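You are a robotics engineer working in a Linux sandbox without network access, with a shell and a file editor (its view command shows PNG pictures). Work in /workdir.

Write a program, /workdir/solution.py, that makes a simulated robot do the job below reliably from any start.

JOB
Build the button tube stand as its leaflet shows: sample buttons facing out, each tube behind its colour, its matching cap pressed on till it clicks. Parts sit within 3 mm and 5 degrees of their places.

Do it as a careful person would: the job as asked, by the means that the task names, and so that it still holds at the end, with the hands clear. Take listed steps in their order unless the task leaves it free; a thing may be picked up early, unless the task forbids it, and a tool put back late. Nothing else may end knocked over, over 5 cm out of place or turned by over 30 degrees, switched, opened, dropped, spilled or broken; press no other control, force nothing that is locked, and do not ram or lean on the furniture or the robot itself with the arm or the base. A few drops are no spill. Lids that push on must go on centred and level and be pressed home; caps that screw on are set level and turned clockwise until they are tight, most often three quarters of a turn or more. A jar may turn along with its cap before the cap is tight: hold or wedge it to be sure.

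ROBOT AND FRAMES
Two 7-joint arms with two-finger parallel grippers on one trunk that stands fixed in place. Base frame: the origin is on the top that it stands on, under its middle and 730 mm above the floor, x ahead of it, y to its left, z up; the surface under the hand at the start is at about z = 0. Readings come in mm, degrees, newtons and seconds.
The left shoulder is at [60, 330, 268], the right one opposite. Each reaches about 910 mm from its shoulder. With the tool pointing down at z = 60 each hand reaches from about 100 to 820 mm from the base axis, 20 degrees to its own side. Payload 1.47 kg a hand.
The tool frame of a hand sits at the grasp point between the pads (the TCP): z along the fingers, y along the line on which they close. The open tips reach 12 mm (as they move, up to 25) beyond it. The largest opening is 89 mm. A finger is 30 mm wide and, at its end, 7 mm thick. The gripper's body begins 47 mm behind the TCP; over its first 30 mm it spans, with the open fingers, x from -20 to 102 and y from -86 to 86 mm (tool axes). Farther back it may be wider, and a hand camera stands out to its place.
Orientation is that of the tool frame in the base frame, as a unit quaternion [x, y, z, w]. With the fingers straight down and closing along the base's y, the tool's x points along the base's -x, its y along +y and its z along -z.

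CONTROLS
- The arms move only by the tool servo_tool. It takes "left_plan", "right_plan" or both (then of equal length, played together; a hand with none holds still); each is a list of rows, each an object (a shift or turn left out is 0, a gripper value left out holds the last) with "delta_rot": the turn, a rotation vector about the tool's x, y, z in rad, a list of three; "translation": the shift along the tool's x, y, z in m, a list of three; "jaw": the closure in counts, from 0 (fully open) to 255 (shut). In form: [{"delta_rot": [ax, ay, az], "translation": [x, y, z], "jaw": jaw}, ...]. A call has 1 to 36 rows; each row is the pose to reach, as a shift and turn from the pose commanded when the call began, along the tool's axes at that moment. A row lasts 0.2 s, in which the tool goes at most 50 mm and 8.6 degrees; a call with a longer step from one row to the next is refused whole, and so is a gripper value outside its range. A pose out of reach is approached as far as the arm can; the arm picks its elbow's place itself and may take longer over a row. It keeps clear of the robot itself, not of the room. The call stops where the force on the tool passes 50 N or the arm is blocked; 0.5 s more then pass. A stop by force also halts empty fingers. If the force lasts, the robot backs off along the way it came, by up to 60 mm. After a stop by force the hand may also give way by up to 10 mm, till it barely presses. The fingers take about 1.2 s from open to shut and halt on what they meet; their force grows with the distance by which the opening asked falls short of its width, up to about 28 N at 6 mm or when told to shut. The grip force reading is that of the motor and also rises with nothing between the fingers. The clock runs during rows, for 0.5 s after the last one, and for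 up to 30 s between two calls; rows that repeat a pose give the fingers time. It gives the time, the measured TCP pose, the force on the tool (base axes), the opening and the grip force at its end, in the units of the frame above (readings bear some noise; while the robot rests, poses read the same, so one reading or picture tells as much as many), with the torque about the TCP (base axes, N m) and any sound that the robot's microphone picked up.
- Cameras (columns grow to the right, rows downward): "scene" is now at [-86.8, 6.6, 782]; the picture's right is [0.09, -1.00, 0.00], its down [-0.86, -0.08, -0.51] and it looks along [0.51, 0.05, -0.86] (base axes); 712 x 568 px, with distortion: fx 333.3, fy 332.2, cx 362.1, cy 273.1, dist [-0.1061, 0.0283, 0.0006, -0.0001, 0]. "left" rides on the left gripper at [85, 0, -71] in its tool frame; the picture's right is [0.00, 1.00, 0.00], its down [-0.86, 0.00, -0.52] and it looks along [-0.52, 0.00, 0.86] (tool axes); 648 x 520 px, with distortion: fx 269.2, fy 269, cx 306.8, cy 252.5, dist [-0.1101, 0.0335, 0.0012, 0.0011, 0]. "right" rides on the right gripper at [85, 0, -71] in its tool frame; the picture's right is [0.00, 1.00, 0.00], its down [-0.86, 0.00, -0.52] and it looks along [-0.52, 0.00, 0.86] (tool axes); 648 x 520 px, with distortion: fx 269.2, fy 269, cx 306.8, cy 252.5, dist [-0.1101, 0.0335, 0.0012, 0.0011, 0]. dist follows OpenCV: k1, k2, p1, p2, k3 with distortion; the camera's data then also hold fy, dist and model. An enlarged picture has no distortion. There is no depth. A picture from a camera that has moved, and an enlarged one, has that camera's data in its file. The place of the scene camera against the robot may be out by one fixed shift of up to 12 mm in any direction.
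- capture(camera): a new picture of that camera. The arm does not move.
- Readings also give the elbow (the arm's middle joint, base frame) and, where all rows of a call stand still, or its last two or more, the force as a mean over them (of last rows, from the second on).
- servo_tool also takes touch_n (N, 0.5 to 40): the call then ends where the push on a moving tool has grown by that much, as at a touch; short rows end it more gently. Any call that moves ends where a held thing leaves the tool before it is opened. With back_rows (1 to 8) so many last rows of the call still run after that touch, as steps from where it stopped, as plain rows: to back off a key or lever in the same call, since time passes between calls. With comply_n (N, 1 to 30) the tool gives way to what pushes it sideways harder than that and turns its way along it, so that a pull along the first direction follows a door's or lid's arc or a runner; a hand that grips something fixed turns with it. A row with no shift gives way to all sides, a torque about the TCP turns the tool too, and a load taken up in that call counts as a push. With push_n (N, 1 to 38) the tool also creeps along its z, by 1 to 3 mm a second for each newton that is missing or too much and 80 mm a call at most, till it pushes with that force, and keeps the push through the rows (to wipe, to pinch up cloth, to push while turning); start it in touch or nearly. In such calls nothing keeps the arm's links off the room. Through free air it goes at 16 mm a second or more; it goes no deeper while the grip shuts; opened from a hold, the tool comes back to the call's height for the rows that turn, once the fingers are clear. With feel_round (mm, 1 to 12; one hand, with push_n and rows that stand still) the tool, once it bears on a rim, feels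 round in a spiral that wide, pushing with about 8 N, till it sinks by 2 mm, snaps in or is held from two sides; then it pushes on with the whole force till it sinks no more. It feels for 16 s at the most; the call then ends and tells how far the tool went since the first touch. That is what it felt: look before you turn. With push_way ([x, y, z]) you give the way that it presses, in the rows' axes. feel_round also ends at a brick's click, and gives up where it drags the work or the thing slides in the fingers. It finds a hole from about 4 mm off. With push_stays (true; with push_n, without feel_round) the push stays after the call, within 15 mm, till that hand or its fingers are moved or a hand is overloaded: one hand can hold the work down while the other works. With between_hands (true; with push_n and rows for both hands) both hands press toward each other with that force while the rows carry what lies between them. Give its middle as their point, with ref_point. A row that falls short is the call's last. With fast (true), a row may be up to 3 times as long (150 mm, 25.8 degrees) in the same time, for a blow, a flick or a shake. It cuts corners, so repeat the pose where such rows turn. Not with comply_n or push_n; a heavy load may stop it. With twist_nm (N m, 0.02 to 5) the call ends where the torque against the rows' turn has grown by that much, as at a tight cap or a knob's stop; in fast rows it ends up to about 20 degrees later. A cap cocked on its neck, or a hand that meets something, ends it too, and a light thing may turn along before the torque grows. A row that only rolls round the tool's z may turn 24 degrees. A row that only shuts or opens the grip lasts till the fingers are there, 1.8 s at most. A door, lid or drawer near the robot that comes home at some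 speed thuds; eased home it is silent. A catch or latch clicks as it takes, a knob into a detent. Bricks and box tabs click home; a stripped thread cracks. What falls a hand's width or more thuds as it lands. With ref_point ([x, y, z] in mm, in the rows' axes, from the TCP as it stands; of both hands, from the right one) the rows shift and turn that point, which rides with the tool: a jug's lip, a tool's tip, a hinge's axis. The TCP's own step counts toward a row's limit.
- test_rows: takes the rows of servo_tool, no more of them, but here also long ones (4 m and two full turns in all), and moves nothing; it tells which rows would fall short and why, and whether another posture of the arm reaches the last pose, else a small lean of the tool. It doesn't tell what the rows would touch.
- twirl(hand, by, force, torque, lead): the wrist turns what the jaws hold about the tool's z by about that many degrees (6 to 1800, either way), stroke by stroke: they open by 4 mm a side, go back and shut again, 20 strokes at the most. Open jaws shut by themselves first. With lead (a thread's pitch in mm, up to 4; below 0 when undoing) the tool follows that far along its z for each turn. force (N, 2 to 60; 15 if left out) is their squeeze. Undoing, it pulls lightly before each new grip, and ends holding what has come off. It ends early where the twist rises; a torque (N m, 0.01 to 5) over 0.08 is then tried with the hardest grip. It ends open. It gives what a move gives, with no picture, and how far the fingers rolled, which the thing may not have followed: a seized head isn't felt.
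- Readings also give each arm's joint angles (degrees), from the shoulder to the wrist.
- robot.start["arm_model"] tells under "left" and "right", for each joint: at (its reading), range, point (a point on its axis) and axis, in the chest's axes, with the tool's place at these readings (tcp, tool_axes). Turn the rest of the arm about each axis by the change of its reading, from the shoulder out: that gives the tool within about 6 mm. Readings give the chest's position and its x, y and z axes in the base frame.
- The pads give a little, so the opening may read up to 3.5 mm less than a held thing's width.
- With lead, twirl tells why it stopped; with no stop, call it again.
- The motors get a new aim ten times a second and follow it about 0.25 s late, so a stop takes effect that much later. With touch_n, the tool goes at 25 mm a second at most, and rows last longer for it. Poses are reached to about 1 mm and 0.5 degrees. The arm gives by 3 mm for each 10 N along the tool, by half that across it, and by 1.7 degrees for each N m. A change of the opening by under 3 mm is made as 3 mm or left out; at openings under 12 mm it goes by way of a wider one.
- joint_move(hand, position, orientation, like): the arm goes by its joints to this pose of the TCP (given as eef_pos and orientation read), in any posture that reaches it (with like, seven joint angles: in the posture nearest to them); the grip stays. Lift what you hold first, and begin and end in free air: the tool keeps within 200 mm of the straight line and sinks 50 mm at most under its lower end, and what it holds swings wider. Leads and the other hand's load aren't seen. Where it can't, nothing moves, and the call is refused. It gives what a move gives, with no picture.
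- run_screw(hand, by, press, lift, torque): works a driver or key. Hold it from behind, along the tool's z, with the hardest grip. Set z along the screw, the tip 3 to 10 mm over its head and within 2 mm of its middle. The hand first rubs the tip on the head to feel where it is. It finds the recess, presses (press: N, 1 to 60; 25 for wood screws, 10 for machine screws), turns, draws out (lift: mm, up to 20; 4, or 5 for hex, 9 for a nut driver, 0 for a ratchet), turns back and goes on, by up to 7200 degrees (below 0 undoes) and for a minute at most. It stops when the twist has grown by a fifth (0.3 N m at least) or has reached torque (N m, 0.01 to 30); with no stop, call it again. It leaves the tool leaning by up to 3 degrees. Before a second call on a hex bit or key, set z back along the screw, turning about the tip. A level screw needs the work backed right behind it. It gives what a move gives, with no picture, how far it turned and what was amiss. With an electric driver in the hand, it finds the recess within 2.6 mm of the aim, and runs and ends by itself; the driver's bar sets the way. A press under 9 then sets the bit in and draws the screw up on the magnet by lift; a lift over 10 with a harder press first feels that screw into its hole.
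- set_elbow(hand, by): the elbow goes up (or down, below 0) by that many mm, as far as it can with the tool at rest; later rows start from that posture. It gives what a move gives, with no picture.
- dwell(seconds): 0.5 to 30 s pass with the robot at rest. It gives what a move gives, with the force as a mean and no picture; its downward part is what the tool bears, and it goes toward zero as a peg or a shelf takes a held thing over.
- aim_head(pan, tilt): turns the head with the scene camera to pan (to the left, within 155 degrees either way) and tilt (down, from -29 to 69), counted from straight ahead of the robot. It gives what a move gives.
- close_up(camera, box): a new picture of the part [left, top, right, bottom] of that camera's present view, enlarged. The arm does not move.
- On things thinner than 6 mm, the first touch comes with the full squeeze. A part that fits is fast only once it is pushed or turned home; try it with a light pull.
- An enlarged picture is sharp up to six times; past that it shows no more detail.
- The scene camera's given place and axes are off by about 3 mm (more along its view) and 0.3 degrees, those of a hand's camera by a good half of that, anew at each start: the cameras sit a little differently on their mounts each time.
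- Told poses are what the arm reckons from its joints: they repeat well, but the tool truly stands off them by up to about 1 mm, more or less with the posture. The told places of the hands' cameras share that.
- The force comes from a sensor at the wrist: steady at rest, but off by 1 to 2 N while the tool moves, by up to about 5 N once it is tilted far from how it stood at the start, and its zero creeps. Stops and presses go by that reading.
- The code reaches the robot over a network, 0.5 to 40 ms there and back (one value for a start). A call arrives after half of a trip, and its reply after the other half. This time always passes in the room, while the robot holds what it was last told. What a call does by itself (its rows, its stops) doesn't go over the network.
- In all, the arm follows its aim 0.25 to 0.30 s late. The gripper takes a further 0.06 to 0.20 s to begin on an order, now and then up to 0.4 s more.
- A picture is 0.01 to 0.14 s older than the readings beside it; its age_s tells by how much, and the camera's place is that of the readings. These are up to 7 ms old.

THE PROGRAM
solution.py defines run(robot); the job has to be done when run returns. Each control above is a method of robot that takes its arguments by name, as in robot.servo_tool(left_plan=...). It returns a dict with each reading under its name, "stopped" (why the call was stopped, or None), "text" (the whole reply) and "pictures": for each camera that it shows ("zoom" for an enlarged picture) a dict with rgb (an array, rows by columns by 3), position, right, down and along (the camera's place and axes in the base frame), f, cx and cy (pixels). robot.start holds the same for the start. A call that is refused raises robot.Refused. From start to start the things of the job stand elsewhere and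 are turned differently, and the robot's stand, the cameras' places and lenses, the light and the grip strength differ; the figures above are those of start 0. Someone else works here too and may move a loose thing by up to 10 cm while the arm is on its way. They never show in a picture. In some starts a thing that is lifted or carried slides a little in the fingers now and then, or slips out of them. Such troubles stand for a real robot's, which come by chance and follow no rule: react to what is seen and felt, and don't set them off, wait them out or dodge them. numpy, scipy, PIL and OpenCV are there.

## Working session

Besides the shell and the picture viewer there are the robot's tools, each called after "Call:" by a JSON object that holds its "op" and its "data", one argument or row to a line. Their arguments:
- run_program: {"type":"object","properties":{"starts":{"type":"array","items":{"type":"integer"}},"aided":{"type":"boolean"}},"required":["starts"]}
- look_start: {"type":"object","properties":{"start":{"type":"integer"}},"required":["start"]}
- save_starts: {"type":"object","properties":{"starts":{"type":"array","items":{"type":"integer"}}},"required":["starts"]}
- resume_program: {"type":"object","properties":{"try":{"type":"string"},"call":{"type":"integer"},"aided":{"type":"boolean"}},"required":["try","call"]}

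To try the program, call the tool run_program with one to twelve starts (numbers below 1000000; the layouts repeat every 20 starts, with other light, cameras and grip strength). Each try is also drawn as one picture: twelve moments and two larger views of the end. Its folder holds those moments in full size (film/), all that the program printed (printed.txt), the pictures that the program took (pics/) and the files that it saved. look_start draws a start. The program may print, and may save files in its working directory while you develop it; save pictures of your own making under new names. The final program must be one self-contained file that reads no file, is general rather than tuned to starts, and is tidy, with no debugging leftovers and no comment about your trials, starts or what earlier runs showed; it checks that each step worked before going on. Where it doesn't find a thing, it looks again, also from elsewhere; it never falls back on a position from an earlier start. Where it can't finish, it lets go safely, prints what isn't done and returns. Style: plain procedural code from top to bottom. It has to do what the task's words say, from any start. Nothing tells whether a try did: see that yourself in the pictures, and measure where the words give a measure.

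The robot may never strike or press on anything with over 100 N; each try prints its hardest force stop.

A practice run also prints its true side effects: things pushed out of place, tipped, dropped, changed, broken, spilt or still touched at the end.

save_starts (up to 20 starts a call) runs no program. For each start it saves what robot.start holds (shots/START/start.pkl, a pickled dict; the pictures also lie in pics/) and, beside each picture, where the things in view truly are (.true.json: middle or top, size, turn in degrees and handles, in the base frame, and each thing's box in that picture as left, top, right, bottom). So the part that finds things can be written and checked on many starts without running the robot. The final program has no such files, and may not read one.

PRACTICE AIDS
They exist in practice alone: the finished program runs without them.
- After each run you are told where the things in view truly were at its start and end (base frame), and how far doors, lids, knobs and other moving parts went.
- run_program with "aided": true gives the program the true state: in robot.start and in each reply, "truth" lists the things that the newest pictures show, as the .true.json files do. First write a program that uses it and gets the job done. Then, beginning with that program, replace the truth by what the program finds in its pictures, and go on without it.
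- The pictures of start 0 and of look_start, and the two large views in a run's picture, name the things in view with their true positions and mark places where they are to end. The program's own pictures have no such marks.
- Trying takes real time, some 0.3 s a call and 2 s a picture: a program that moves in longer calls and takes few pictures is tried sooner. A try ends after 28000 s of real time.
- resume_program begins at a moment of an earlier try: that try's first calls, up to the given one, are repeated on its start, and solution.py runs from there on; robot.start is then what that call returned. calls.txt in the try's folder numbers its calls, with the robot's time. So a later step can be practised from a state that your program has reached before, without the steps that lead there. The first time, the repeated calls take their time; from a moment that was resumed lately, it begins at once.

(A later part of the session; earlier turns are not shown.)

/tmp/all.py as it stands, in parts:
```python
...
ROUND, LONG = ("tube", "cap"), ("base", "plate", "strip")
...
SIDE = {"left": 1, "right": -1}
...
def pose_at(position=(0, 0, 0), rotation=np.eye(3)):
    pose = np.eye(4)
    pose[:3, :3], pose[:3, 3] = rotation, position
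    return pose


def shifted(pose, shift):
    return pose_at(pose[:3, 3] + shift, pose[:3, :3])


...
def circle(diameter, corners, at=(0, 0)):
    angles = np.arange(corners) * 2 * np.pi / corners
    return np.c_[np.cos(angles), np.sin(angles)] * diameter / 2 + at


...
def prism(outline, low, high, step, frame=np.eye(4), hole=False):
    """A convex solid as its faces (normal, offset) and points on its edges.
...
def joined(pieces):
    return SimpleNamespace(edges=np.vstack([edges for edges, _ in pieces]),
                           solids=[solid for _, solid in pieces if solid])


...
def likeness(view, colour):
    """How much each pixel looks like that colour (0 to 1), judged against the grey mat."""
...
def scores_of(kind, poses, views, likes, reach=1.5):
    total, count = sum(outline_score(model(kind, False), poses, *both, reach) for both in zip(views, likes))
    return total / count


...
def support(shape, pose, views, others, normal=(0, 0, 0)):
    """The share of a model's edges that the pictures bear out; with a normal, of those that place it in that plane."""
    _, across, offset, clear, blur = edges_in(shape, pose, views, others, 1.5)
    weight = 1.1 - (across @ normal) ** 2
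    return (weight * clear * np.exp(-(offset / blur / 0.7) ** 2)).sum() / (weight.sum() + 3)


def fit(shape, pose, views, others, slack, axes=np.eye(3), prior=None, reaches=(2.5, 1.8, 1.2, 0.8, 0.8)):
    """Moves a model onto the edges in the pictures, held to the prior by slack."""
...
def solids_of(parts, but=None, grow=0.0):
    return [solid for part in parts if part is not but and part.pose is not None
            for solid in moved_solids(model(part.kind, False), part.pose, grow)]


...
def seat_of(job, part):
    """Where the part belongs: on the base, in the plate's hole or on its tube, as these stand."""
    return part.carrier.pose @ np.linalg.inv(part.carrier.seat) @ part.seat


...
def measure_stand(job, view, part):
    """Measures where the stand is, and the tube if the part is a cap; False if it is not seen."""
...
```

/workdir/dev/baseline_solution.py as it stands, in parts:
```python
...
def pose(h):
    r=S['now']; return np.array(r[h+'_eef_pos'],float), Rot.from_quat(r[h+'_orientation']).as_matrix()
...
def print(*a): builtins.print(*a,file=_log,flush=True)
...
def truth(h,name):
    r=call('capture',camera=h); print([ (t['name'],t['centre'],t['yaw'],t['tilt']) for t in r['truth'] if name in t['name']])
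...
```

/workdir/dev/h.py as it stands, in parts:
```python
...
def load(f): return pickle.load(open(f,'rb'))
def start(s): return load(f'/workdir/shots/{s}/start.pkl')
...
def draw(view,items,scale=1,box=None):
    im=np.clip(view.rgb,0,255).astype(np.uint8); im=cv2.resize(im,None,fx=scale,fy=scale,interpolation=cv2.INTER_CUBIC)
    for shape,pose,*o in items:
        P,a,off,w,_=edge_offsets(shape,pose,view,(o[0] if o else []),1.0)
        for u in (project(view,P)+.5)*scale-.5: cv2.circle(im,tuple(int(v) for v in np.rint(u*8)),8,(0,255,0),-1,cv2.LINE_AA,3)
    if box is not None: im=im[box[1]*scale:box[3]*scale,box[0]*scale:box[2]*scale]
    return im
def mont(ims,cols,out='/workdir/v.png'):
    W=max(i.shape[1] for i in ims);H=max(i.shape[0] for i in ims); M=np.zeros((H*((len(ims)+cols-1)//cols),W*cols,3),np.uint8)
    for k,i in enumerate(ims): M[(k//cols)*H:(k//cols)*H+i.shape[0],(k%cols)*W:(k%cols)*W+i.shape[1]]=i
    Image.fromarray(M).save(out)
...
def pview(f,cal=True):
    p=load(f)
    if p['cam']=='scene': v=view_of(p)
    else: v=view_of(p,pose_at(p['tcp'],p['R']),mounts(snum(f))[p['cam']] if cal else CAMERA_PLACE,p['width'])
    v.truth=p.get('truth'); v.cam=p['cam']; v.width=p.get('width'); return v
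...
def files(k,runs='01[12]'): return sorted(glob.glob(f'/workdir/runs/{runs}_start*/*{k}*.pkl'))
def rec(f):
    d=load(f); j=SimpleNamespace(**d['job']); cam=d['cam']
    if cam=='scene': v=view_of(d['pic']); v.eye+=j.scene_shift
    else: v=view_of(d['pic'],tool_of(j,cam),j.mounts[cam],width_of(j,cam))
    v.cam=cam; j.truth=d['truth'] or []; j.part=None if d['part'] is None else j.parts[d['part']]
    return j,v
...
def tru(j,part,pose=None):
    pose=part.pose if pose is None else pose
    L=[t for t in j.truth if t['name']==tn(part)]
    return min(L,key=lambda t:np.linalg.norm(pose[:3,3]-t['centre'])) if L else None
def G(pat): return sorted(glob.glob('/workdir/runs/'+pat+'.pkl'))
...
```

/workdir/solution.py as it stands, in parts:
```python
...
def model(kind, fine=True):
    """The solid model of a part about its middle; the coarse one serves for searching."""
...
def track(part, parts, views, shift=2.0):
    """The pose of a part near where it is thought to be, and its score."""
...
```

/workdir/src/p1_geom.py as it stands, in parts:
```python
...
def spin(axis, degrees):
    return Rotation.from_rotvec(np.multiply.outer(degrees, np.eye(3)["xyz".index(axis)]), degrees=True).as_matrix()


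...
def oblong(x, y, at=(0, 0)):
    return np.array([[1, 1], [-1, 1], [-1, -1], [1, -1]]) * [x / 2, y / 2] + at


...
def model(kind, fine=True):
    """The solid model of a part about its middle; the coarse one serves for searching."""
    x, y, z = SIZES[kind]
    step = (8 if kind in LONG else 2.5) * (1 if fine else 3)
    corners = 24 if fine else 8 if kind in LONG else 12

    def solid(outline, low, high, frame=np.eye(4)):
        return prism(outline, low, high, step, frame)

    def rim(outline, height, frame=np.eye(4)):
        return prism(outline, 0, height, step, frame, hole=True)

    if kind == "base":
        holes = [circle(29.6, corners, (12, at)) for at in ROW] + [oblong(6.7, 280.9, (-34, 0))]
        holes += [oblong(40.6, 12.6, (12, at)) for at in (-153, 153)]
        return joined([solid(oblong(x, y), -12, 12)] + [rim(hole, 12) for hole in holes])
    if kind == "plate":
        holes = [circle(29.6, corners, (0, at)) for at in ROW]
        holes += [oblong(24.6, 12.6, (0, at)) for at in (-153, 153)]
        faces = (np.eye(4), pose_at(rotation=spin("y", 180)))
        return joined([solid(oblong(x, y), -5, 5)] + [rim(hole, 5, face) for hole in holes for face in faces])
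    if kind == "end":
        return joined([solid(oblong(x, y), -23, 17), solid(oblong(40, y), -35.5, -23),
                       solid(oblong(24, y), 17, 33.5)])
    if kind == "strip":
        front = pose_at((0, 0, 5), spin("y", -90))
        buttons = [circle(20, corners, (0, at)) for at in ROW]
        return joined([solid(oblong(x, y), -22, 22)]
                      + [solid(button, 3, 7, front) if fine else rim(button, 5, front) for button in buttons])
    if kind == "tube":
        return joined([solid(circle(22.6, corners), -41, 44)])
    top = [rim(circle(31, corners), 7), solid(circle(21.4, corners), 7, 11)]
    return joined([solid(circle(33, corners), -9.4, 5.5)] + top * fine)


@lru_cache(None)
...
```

View /workdir/v.png

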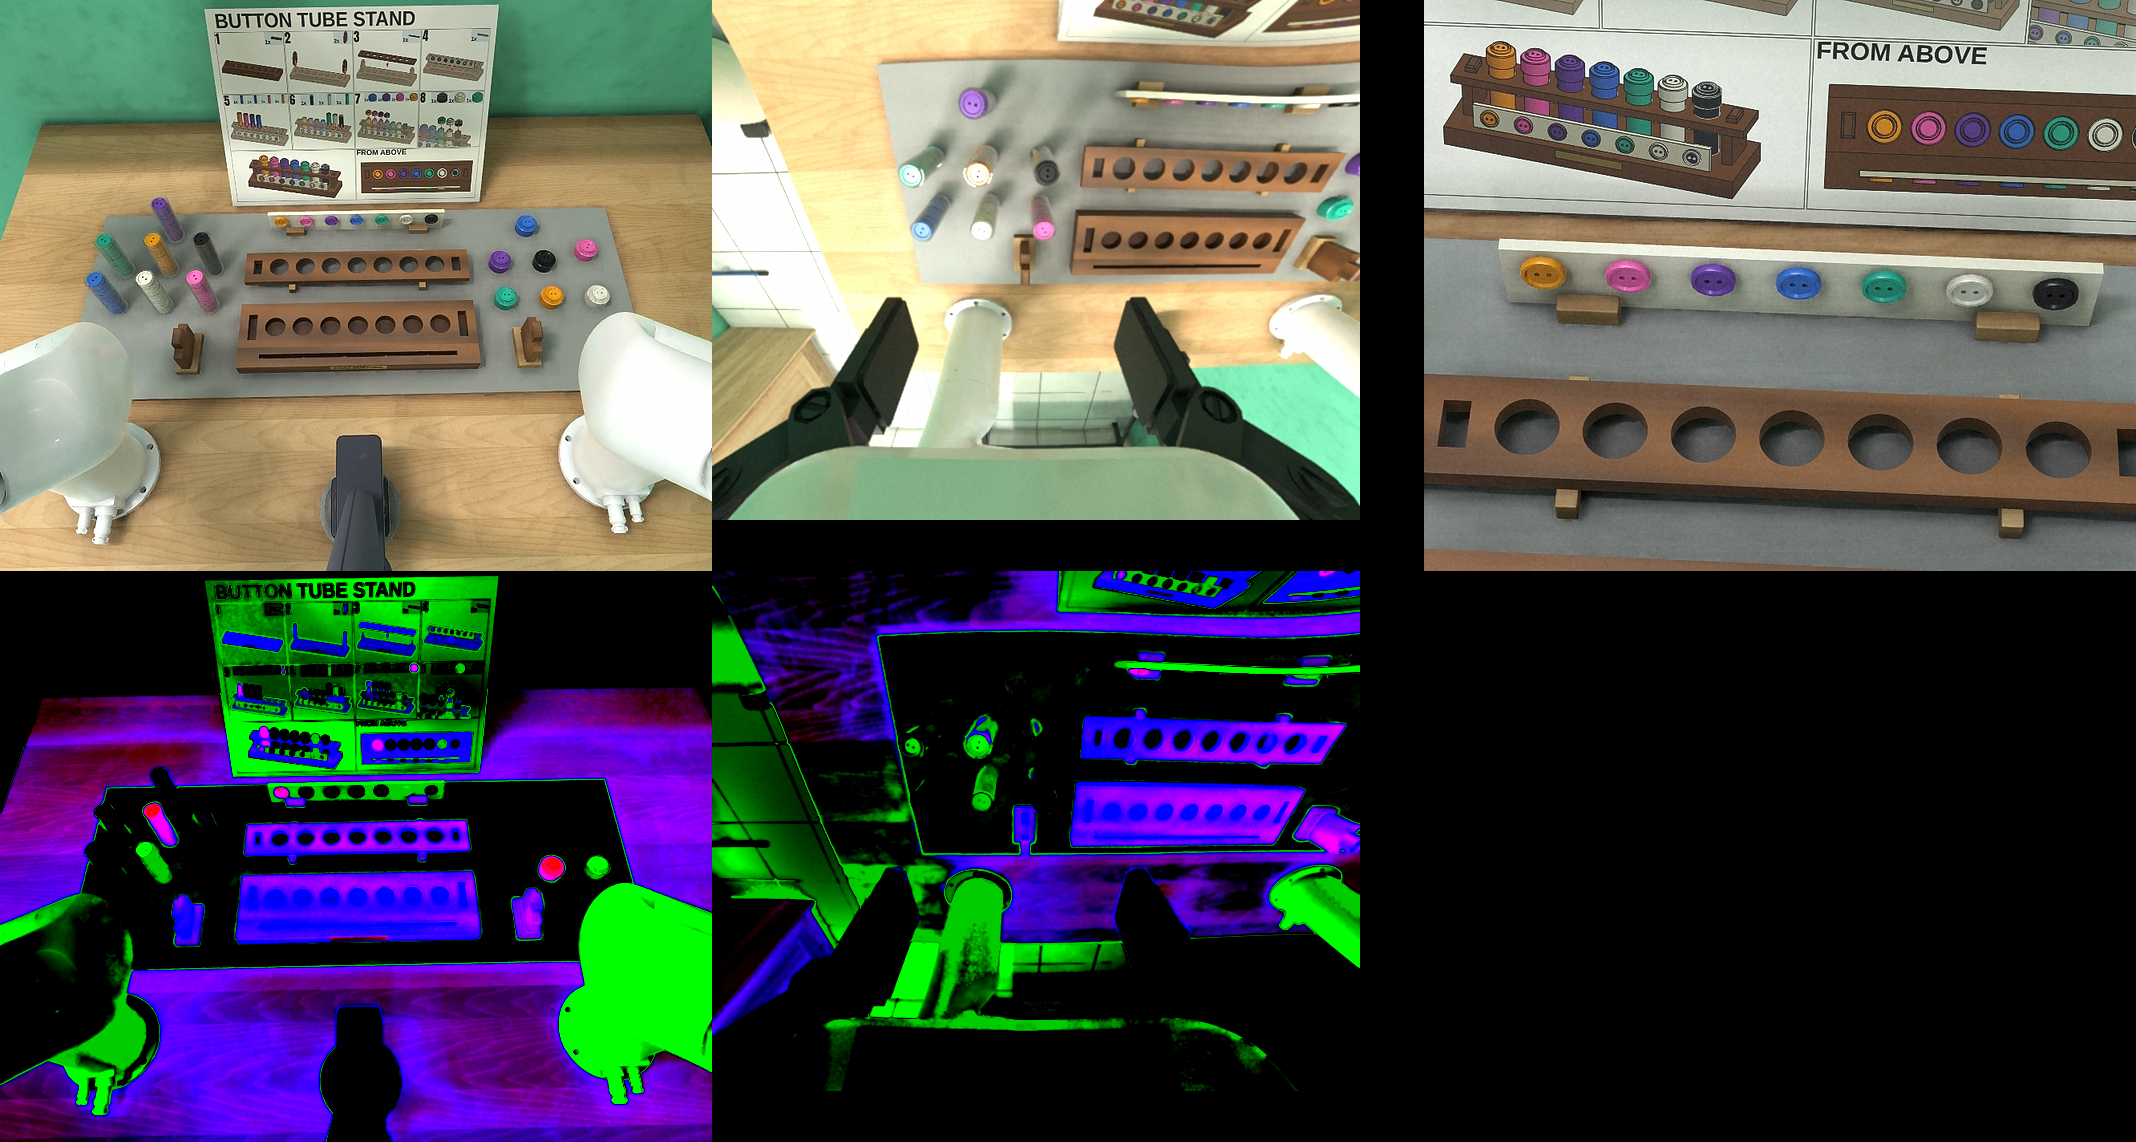

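```bash
cd /workdir/runs && ls -l --time-style=full-iso 015_start18/{001*,030*,06*,log.txt,film.png,solution.py} 015_start23/{001*,log.txt,film.png} | awk '{print $7,$9}'; head -5 015_start18/calls.txt; tail -3 015_start18/calls.txt; cd ../dev; cat > t17.py <<'E'
from h import *
F=G('015_*/*white_tube_pick*')+G('015_*/*orange_tube_pick*')[:2]+G('015_*/*teal_tube_pick*')[:1]
ims=[]
for f in F:
    j,v=rec(f); p=j.part; t=time.time(); q,s=track(p,j.parts,[v]); print(time.time()-t,(p.pose[:3,3]-tru(j,p)['centre']),q[:3,3]-tru(j,p)['centre']); ims.append(draw(v,[(model(p.kind),q,v.hand)],3,(210,140,410,330)))
mont(ims,3)
E
python t17.py
```

```text
02:35:05.926156329 015_start18/001__find_base_scene.pkl
02:41:12.990984717 015_start18/030_black_tube_pick_right.pkl
02:48:50.964420580 015_start18/060_final_<module>_scene.pkl
00:00:00.000000000 015_start18/film.png
02:48:50.964420580 015_start18/log.txt
02:34:54.634785053 015_start18/solution.py
02:34:28.407441762 015_start23/001__find_base_scene.pkl
00:00:00.000000000 015_start23/film.png
02:41:58.338487600 015_start23/log.txt
1 2.4 s joint_move
2 5.0 s joint_move
3 5.0 s capture
4 5.3 s close_up
5 8.9 s joint_move
313 471.6 s servo_tool
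314 476.9 s joint_move
315 476.9 s close_up
0.12260079383850098 [0.05 1.58 0.  ] [ 2.17  3.25 -0.  ]
0.10616302490234375 [0.33 1.06 0.  ] [ 2.84  0.78 -0.  ]
0.10578322410583496 [1.32 0.3  0.  ] [ 0.08 -0.61  0.  ]
0.10630178451538086 [-0.71  1.22  0.  ] [-0.17 -0.21 -0.  ]
0.10849308967590332 [ 0.75  1.4  -0.  ] [-0.23 -0.2  -0.  ]
0.10466170310974121 [-0.84  1.41  0.  ] [-0.41 -0.08 -0.  ]
```

View /workdir/v.png

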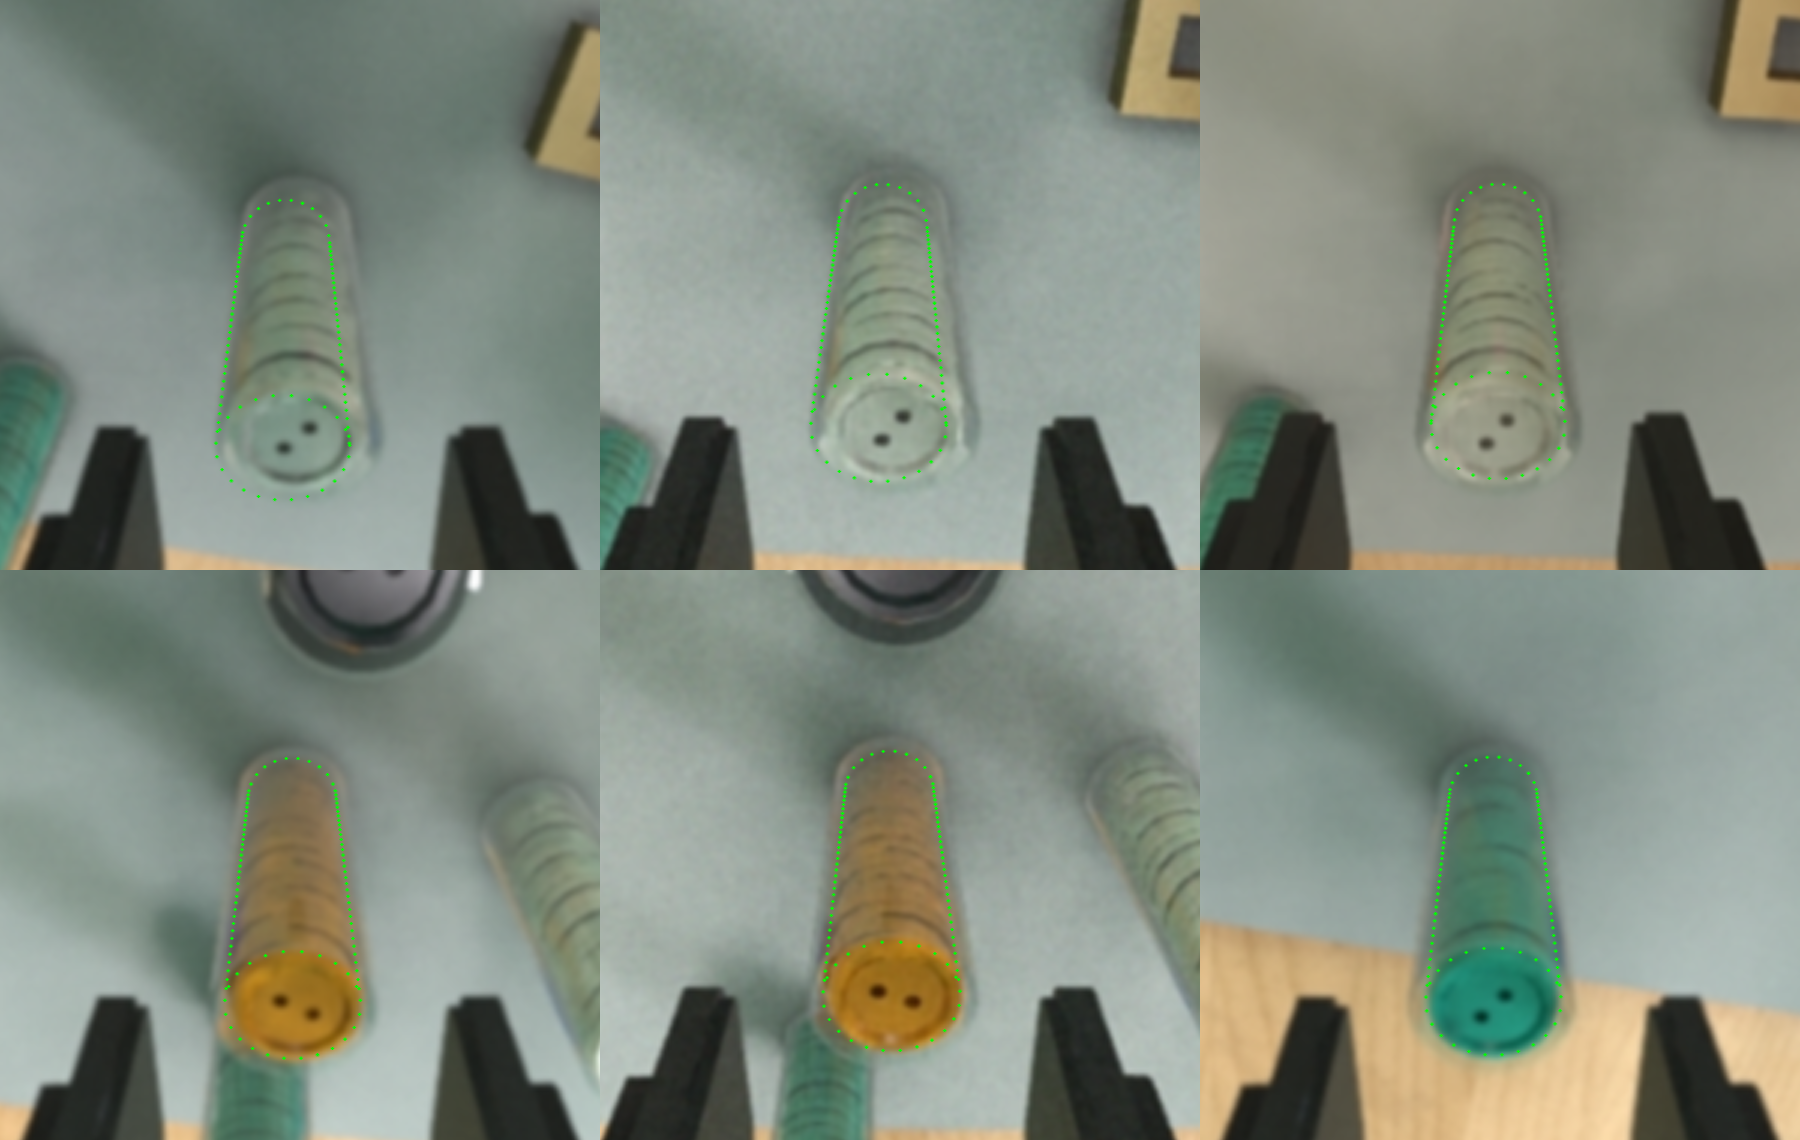

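```bash
cd /workdir/dev && cat > t18.py <<'E'
from h import *
def tube(glass,ring):
    P=[prism(circle(22.6,24),-41,44,2.5)]
    if glass: P.append((prism(circle(glass,24),-44,45,2.5)[0],None))
    for d,z in ring: P.append(prism(circle(d,24),0,z,2.5,hole=True))
    return joined(P)
V={'plain':tube(0,[]),'g28':tube(28,[]),'g27':tube(27,[]),'ring':tube(0,[(15.6,43.2),(18.2,44.2)]),'g28ring':tube(28,[(15.6,43.2),(18.2,44.2)])}
data=[]
for f in G('015_*/*tube_pick*'):
    j,v=rec(f); p=j.part; t=tru(j,p); c=np.array(t['centre'],float)
    if np.linalg.norm(c-p.pose[:3,3])<9: data.append((p.colour,v,p.pose,c,solids_of(j.parts,p)))
for f in files('white_button_tube_hover','01[12]')+files('black_button_tube_hover','01[12]')[:6]:
    v=pview(f); n=' '.join(os.path.basename(f).split('_')[1:4]); c=np.array(v.truth[n]['centre'],float); data.append((n.split()[0]+'Z',v,pose_at(c+[1,1.5,0]),c,[]))
for name,sh in V.items():
    R={}
    for col,v,p0,c,o in data:
        L=[fit(sh,shifted(p0,(x,y,0)),[v],o,[3,3,0,0,0,0]) for x,y in((0,0),(2.5,0),(-2.5,0),(0,2.5),(0,-2.5))]
        S=[support(sh,q,[v],o) for q in L]; q=L[np.argmax(S)]
        R.setdefault(col if col[:5] in('white','black') else 'col',[]).append([*((q[:3,3]-c)@v.tool[:3,:3])[:2],max(S)])
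    print(name)
    for k,a in R.items(): a=np.array(a); print('  ',k,len(a),'mean',a.mean(0),'sd',a.std(0),'max',np.abs(a[:,:2]).max(0),'minsup',a[:,2].min().round(2))
E
time python t18.py
```

```text
plain
   col 24 mean [0.92 0.03 0.74] sd [1.38 0.28 0.04] max [4.49 0.63] minsup 0.63
   black 3 mean [0.67 0.6  0.77] sd [0.22 0.41 0.03] max [0.99 1.14] minsup 0.73
   white 3 mean [-0.64 -0.95  0.53] sd [2.32 1.35 0.03] max [3.66 2.77] minsup 0.5
   whiteZ 14 mean [-1.27 -2.97  0.48] sd [0.33 0.43 0.03] max [1.88 4.  ] minsup 0.42
   blackZ 6 mean [0.65 0.21 0.58] sd [0.76 0.67 0.02] max [1.68 1.27] minsup 0.55
g28
   col 24 mean [0.24 0.08 0.68] sd [0.72 0.19 0.03] max [2.19 0.51] minsup 0.62
   black 3 mean [0.5  0.4  0.71] sd [0.32 0.37 0.02] max [0.95 0.9 ] minsup 0.7
   white 3 mean [-0.02 -0.05  0.56] sd [0.48 0.07 0.02] max [0.66 0.11] minsup 0.52
   whiteZ 14 mean [-0.07  0.01  0.51] sd [0.82 0.42 0.06] max [1.42 0.9 ] minsup 0.4
   blackZ 6 mean [ 0.66 -0.07  0.6 ] sd [0.76 0.55 0.05] max [1.53 0.9 ] minsup 0.51
g27
   col 24 mean [ 1.02 -0.06  0.67] sd [1.47 0.34 0.03] max [4.26 0.9 ] minsup 0.62
   black 3 mean [0.57 0.66 0.68] sd [0.24 0.32 0.02] max [0.9 0.9] minsup 0.65
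   white 3 mean [ 2.14 -0.24  0.57] sd [0.25 0.03 0.02] max [2.34 0.28] minsup 0.55
   whiteZ 14 mean [ 0.92 -0.01  0.47] sd [1.19 0.61 0.05] max [1.94 1.37] minsup 0.37
   blackZ 6 mean [-0.44 -0.14  0.53] sd [1.44 0.93 0.07] max [3.26 1.38] minsup 0.45
ring
   col 24 mean [0.83 0.06 0.7 ] sd [0.77 0.32 0.04] max [2.9  0.84] minsup 0.59
   black 3 mean [0.94 0.67 0.73] sd [0.56 0.32 0.05] max [1.64 0.99] minsup 0.67
   white 3 mean [ 0.26 -1.98  0.53] sd [0.88 1.11 0.03] max [1.49 2.78] minsup 0.51
   whiteZ 14 mean [-1.26 -2.74  0.44] sd [0.53 0.74 0.03] max [1.96 3.95] minsup 0.38
   blackZ 6 mean [ 0.11 -0.86  0.54] sd [0.72 1.56 0.05] max [1.4 3. ] minsup 0.46
g28ring
   col 24 mean [0.07 0.06 0.67] sd [0.7  0.2  0.03] max [1.44 0.54] minsup 0.61
   black 3 mean [0.03 0.43 0.67] sd [0.52 0.28 0.04] max [0.67 0.68] minsup 0.64
   white 3 mean [-0.11 -0.13  0.56] sd [0.67 0.06 0.03] max [0.82 0.22] minsup 0.53
   whiteZ 14 mean [ 0.19 -0.01  0.49] sd [0.96 0.41 0.06] max [1.5 0.9] minsup 0.39
   blackZ 6 mean [ 0.44 -0.06  0.56] sd [0.73 0.55 0.04] max [1.4  0.92] minsup 0.5
real	0m49.267s
user	0m48.916s
sys	0m0.632s
```

```bash
cd /workdir/dev && cat kin.py; python - <<'E'
from h import *
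st=start(0)
for h in SIDE:
    m=st['arm_model'][h]; print(h, m if not isinstance(m,dict) else {k:(v if k!='joints' else '') for k,v in m.items()})
    if isinstance(m,dict) and 'joints' in m:
        for j in m['joints']: print('  ',j)
d=load(G('014_start17/009*')[0]); print([t for t in d['truth'] if 'end' in t['name']])
E
```

```text
import numpy as np, pickle
from scipy.spatial.transform import Rotation as Rot
st=pickle.load(open('/workdir/shots/0/start.pkl','rb'))
def fk(h,q):
    m=st['arm_model'][h]; P=np.array(m['point']+[m['tcp']],float); A=np.array(m['axis'],float); Rt=np.array(m['tool_axes'],float).T
    for i in range(7):
        R=Rot.from_rotvec(A[i]/np.linalg.norm(A[i])*np.radians(q[i]-m['at'][i])).as_matrix()
        P[i+1:]=(P[i+1:]-P[i])@R.T+P[i]; A[i+1:]=A[i+1:]@R.T; Rt=R@Rt
    return P+[0,0,268.2],Rt
def swivel(h,q):
    P,_=fk(h,q); s,e,w=P[0],P[3],P[4]; a=(w-s)/np.linalg.norm(w-s); up=np.array([0,0,1])-a*a[2]; up/=np.linalg.norm(up); v=e-s
    return np.degrees(np.arctan2(v@np.cross(a,up),v@up))
left {'at': [61.42, -26.38, -23.35, 121.84, -10.22, 82.73, -138.38], 'range': [[-175.0, 175.0], [-116.0, 118.0], [-175.0, 175.0], [-3.0, 181.0], [-175.0, 175.0], [-95.0, 178.0], [-175.0, 175.0]], 'point': [[60.0, 330.0, 0.0], [60.0, 330.0, 0.0], [-2.3, 444.3, 262.5], [36.7, 416.4, 283.9], [307.2, 194.8, 316.4], [307.2, 194.8, 316.4], [364.0, 144.3, 219.5]], 'axis': [[0.0, 0.0, -1.0], [0.8781, 0.4784, 0.0], [0.2125, -0.3901, -0.8959], [0.6363, 0.7511, -0.1761], [-0.7421, 0.6583, 0.1261], [0.6636, 0.7481, -0.0001], [-0.0003, 0.0004, 1.0]], 'slides': [False, False, False, False, False, False, False], 'tcp': [364.1, 144.3, 69.7], 'tool_axes': [[-1.0, -0.0008, -0.0003], [-0.0008, 1.0, -0.0004], [0.0003, -0.0004, -1.0]]}
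right {'at': [76.67, -37.64, -44.17, 124.0, -25.44, 85.5, -138.72], 'range': [[-175.0, 175.0], [-116.0, 118.0], [-175.0, 175.0], [-3.0, 181.0], [-175.0, 175.0], [-95.0, 178.0], [-175.0, 175.0]], 'point': [[60.0, -330.0, 0.0], [60.0, -330.0, 0.0], [18.7, -504.1, 232.0], [61.2, -483.5, 255.0], [343.9, -279.6, 297.6], [343.9, -279.6, 297.6], [401.1, -229.8, 200.5]], 'axis': [[0.0, 0.0, 1.0], [-0.9731, 0.2305, 0.0], [-0.1408, -0.5943, 0.7918], [-0.5708, 0.7022, 0.4256], [0.7494, 0.6574, -0.0796], [-0.6596, 0.7516, -0.003], [0.0011, -0.003, -1.0]], 'slides': [False, False, False, False, False, False, False], 'tcp': [401.3, -230.2, 50.7], 'tool_axes': [[-1.0, 0.0001, -0.0011], [0.0001, 1.0, -0.003], [0.0011, -0.003, -1.0]]}
[{'name': 'end piece', 'centre': [220.0, 245.0, 45.0], 'size': [12.0, 52.0, 71.0], 'yaw': -90.0, 'tilt': 0, 'foot_top_z': [9.0, 80.0]}, {'name': 'end piece', 'centre': [219.0, -194.0, 29.0], 'size': [12.0, 52.0, 71.0], 'yaw': -92.0, 'tilt': 64, 'foot_top_z': [8.0, 50.0]}]
```

```bash
cd /workdir && python - <<'E'
s=open('src/p1_geom.py').read()
s=s.replace('''    if kind == "tube":
        return joined([solid(circle(22.6, corners), -41, 44)])
    top = [rim(circle(31, corners), 7), solid(circle(21.4, corners), 7, 11)]
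    return joined([solid(circle(33, corners), -9.4, 5.5)] + top * fine)''','''    if kind == "tube":
        glass = solid(circle(28, corners), -44, 45)[0], None
        details = [glass, rim(circle(15.6, corners), 43.2), rim(circle(18.2, corners), 44.2)]
        return joined([solid(circle(22.6, corners), -41, 44)] + details * fine)
    details = [solid(circle(21.4, corners), 7, 11), rim(circle(31, corners), 7), rim(circle(29, corners), 9.4, beneath)]
    return joined([solid(circle(33, corners), -9.4, 5.5)] + details * fine)''')
s=s.replace('''        faces = (np.eye(4), pose_at(rotation=spin("y", 180)))
        return joined([solid(oblong(x, y), -5, 5)] + [rim(hole, 5, face) for hole in holes for face in faces])''','''        rims = [rim(hole, 5, face) for hole in holes for face in (np.eye(4), beneath)]
        return joined([solid(oblong(x, y), -5, 5)] + rims)''')
s=s.replace('''    corners = 24 if fine else 8 if kind in LONG else 12
''','''    corners = 24 if fine else 8 if kind in LONG else 12
    beneath = pose_at(rotation=spin("y", 180))
''')
open('src/p1_geom.py','w').write(s)
E
cd dev && cat > t19.py <<'E'
from h import *
R={}
for f in G('015_*/*check_seated*')+G('014_start16/011*'):
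    j,v=rec(f); p=j.part; measure_stand(j,v,p); q=seat_of(j,p); o=solids_of(j.parts,p); sh=model(p.kind)
    fits=[fit(sh,shifted(q,(0,0,dz)),[v],o,[.7,.7,.5,0,0,0]) for dz in(0,7,13)]
    R.setdefault(p.kind if p.colour not in('black','white') else p.name,[]).append([support(sh,x,[v],o) for x in fits]+[scores_of(p.kind,q[None],[v],[likeness(v,p.colour)])[0]])
for k,a in R.items(): a=np.array(a); print(k,len(a)); print(a[np.argsort(a[:,0])].T[:,:16])
E
python t19.py
```

```text
end 13
[[0.51 0.82 0.82 0.85 0.87 0.88 0.88 0.89 0.9  0.9  0.91 0.93 0.94]
 [0.45 0.54 0.59 0.63 0.66 0.65 0.64 0.63 0.62 0.68 0.62 0.66 0.68]
 [0.45 0.44 0.45 0.49 0.5  0.49 0.48 0.45 0.5  0.44 0.47 0.48 0.54]
 [0.37 0.54 0.55 0.46 0.55 0.52 0.54 0.53 0.49 0.55 0.54 0.53 0.51]]
plate 6
[[0.79 0.81 0.82 0.86 0.86 0.9 ]
 [0.29 0.34 0.29 0.24 0.28 0.32]
 [0.25 0.34 0.33 0.14 0.29 0.27]
 [0.57 0.57 0.55 0.57 0.59 0.57]]
sample strip 6
[[0.62 0.71 0.73 0.73 0.74 0.75]
 [0.64 0.76 0.79 0.78 0.78 0.8 ]
 [0.68 0.79 0.81 0.78 0.77 0.78]
 [0.24 0.3  0.45 0.6  0.08 0.17]]
tube 24
[[0.55 0.6  0.62 0.62 0.62 0.63 0.64 0.65 0.66 0.67 0.67 0.67 0.69 0.69 0.69 0.69]
 [0.55 0.48 0.53 0.49 0.59 0.54 0.57 0.51 0.48 0.52 0.54 0.56 0.59 0.55 0.56 0.5 ]
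 [0.52 0.49 0.45 0.39 0.46 0.45 0.48 0.48 0.44 0.45 0.48 0.53 0.55 0.48 0.49 0.45]
 [0.36 0.29 0.33 0.27 0.26 0.28 0.25 0.29 0.27 0.28 0.37 0.28 0.3  0.32 0.32 0.32]]
black tube 3
[[0.66 0.67 0.67]
 [0.51 0.51 0.54]
 [0.5  0.54 0.48]
 [0.35 0.33 0.29]]
white tube 3
[[0.57 0.63 0.65]
 [0.53 0.45 0.55]
 [0.46 0.43 0.47]
 [0.14 0.18 0.2 ]]
cap 15
[[0.68 0.7  0.71 0.71 0.72 0.73 0.74 0.74 0.74 0.75 0.75 0.77 0.77 0.79 0.8 ]
 [0.56 0.44 0.41 0.43 0.46 0.37 0.37 0.45 0.44 0.49 0.55 0.45 0.55 0.48 0.38]
 [0.57 0.41 0.39 0.43 0.43 0.34 0.34 0.42 0.41 0.44 0.57 0.42 0.56 0.49 0.32]
 [0.89 0.85 0.71 0.79 0.88 0.84 0.77 0.9  0.97 0.88 0.96 0.95 0.99 0.84 0.85]]
black cap 3
[[0.61 0.64 0.68]
 [0.43 0.44 0.5 ]
 [0.39 0.42 0.38]
 [0.62 0.54 0.41]]
white cap 3
[[0.69 0.7  0.71]
 [0.39 0.4  0.39]
 [0.36 0.38 0.4 ]
 [0.47 0.33 0.36]]
```

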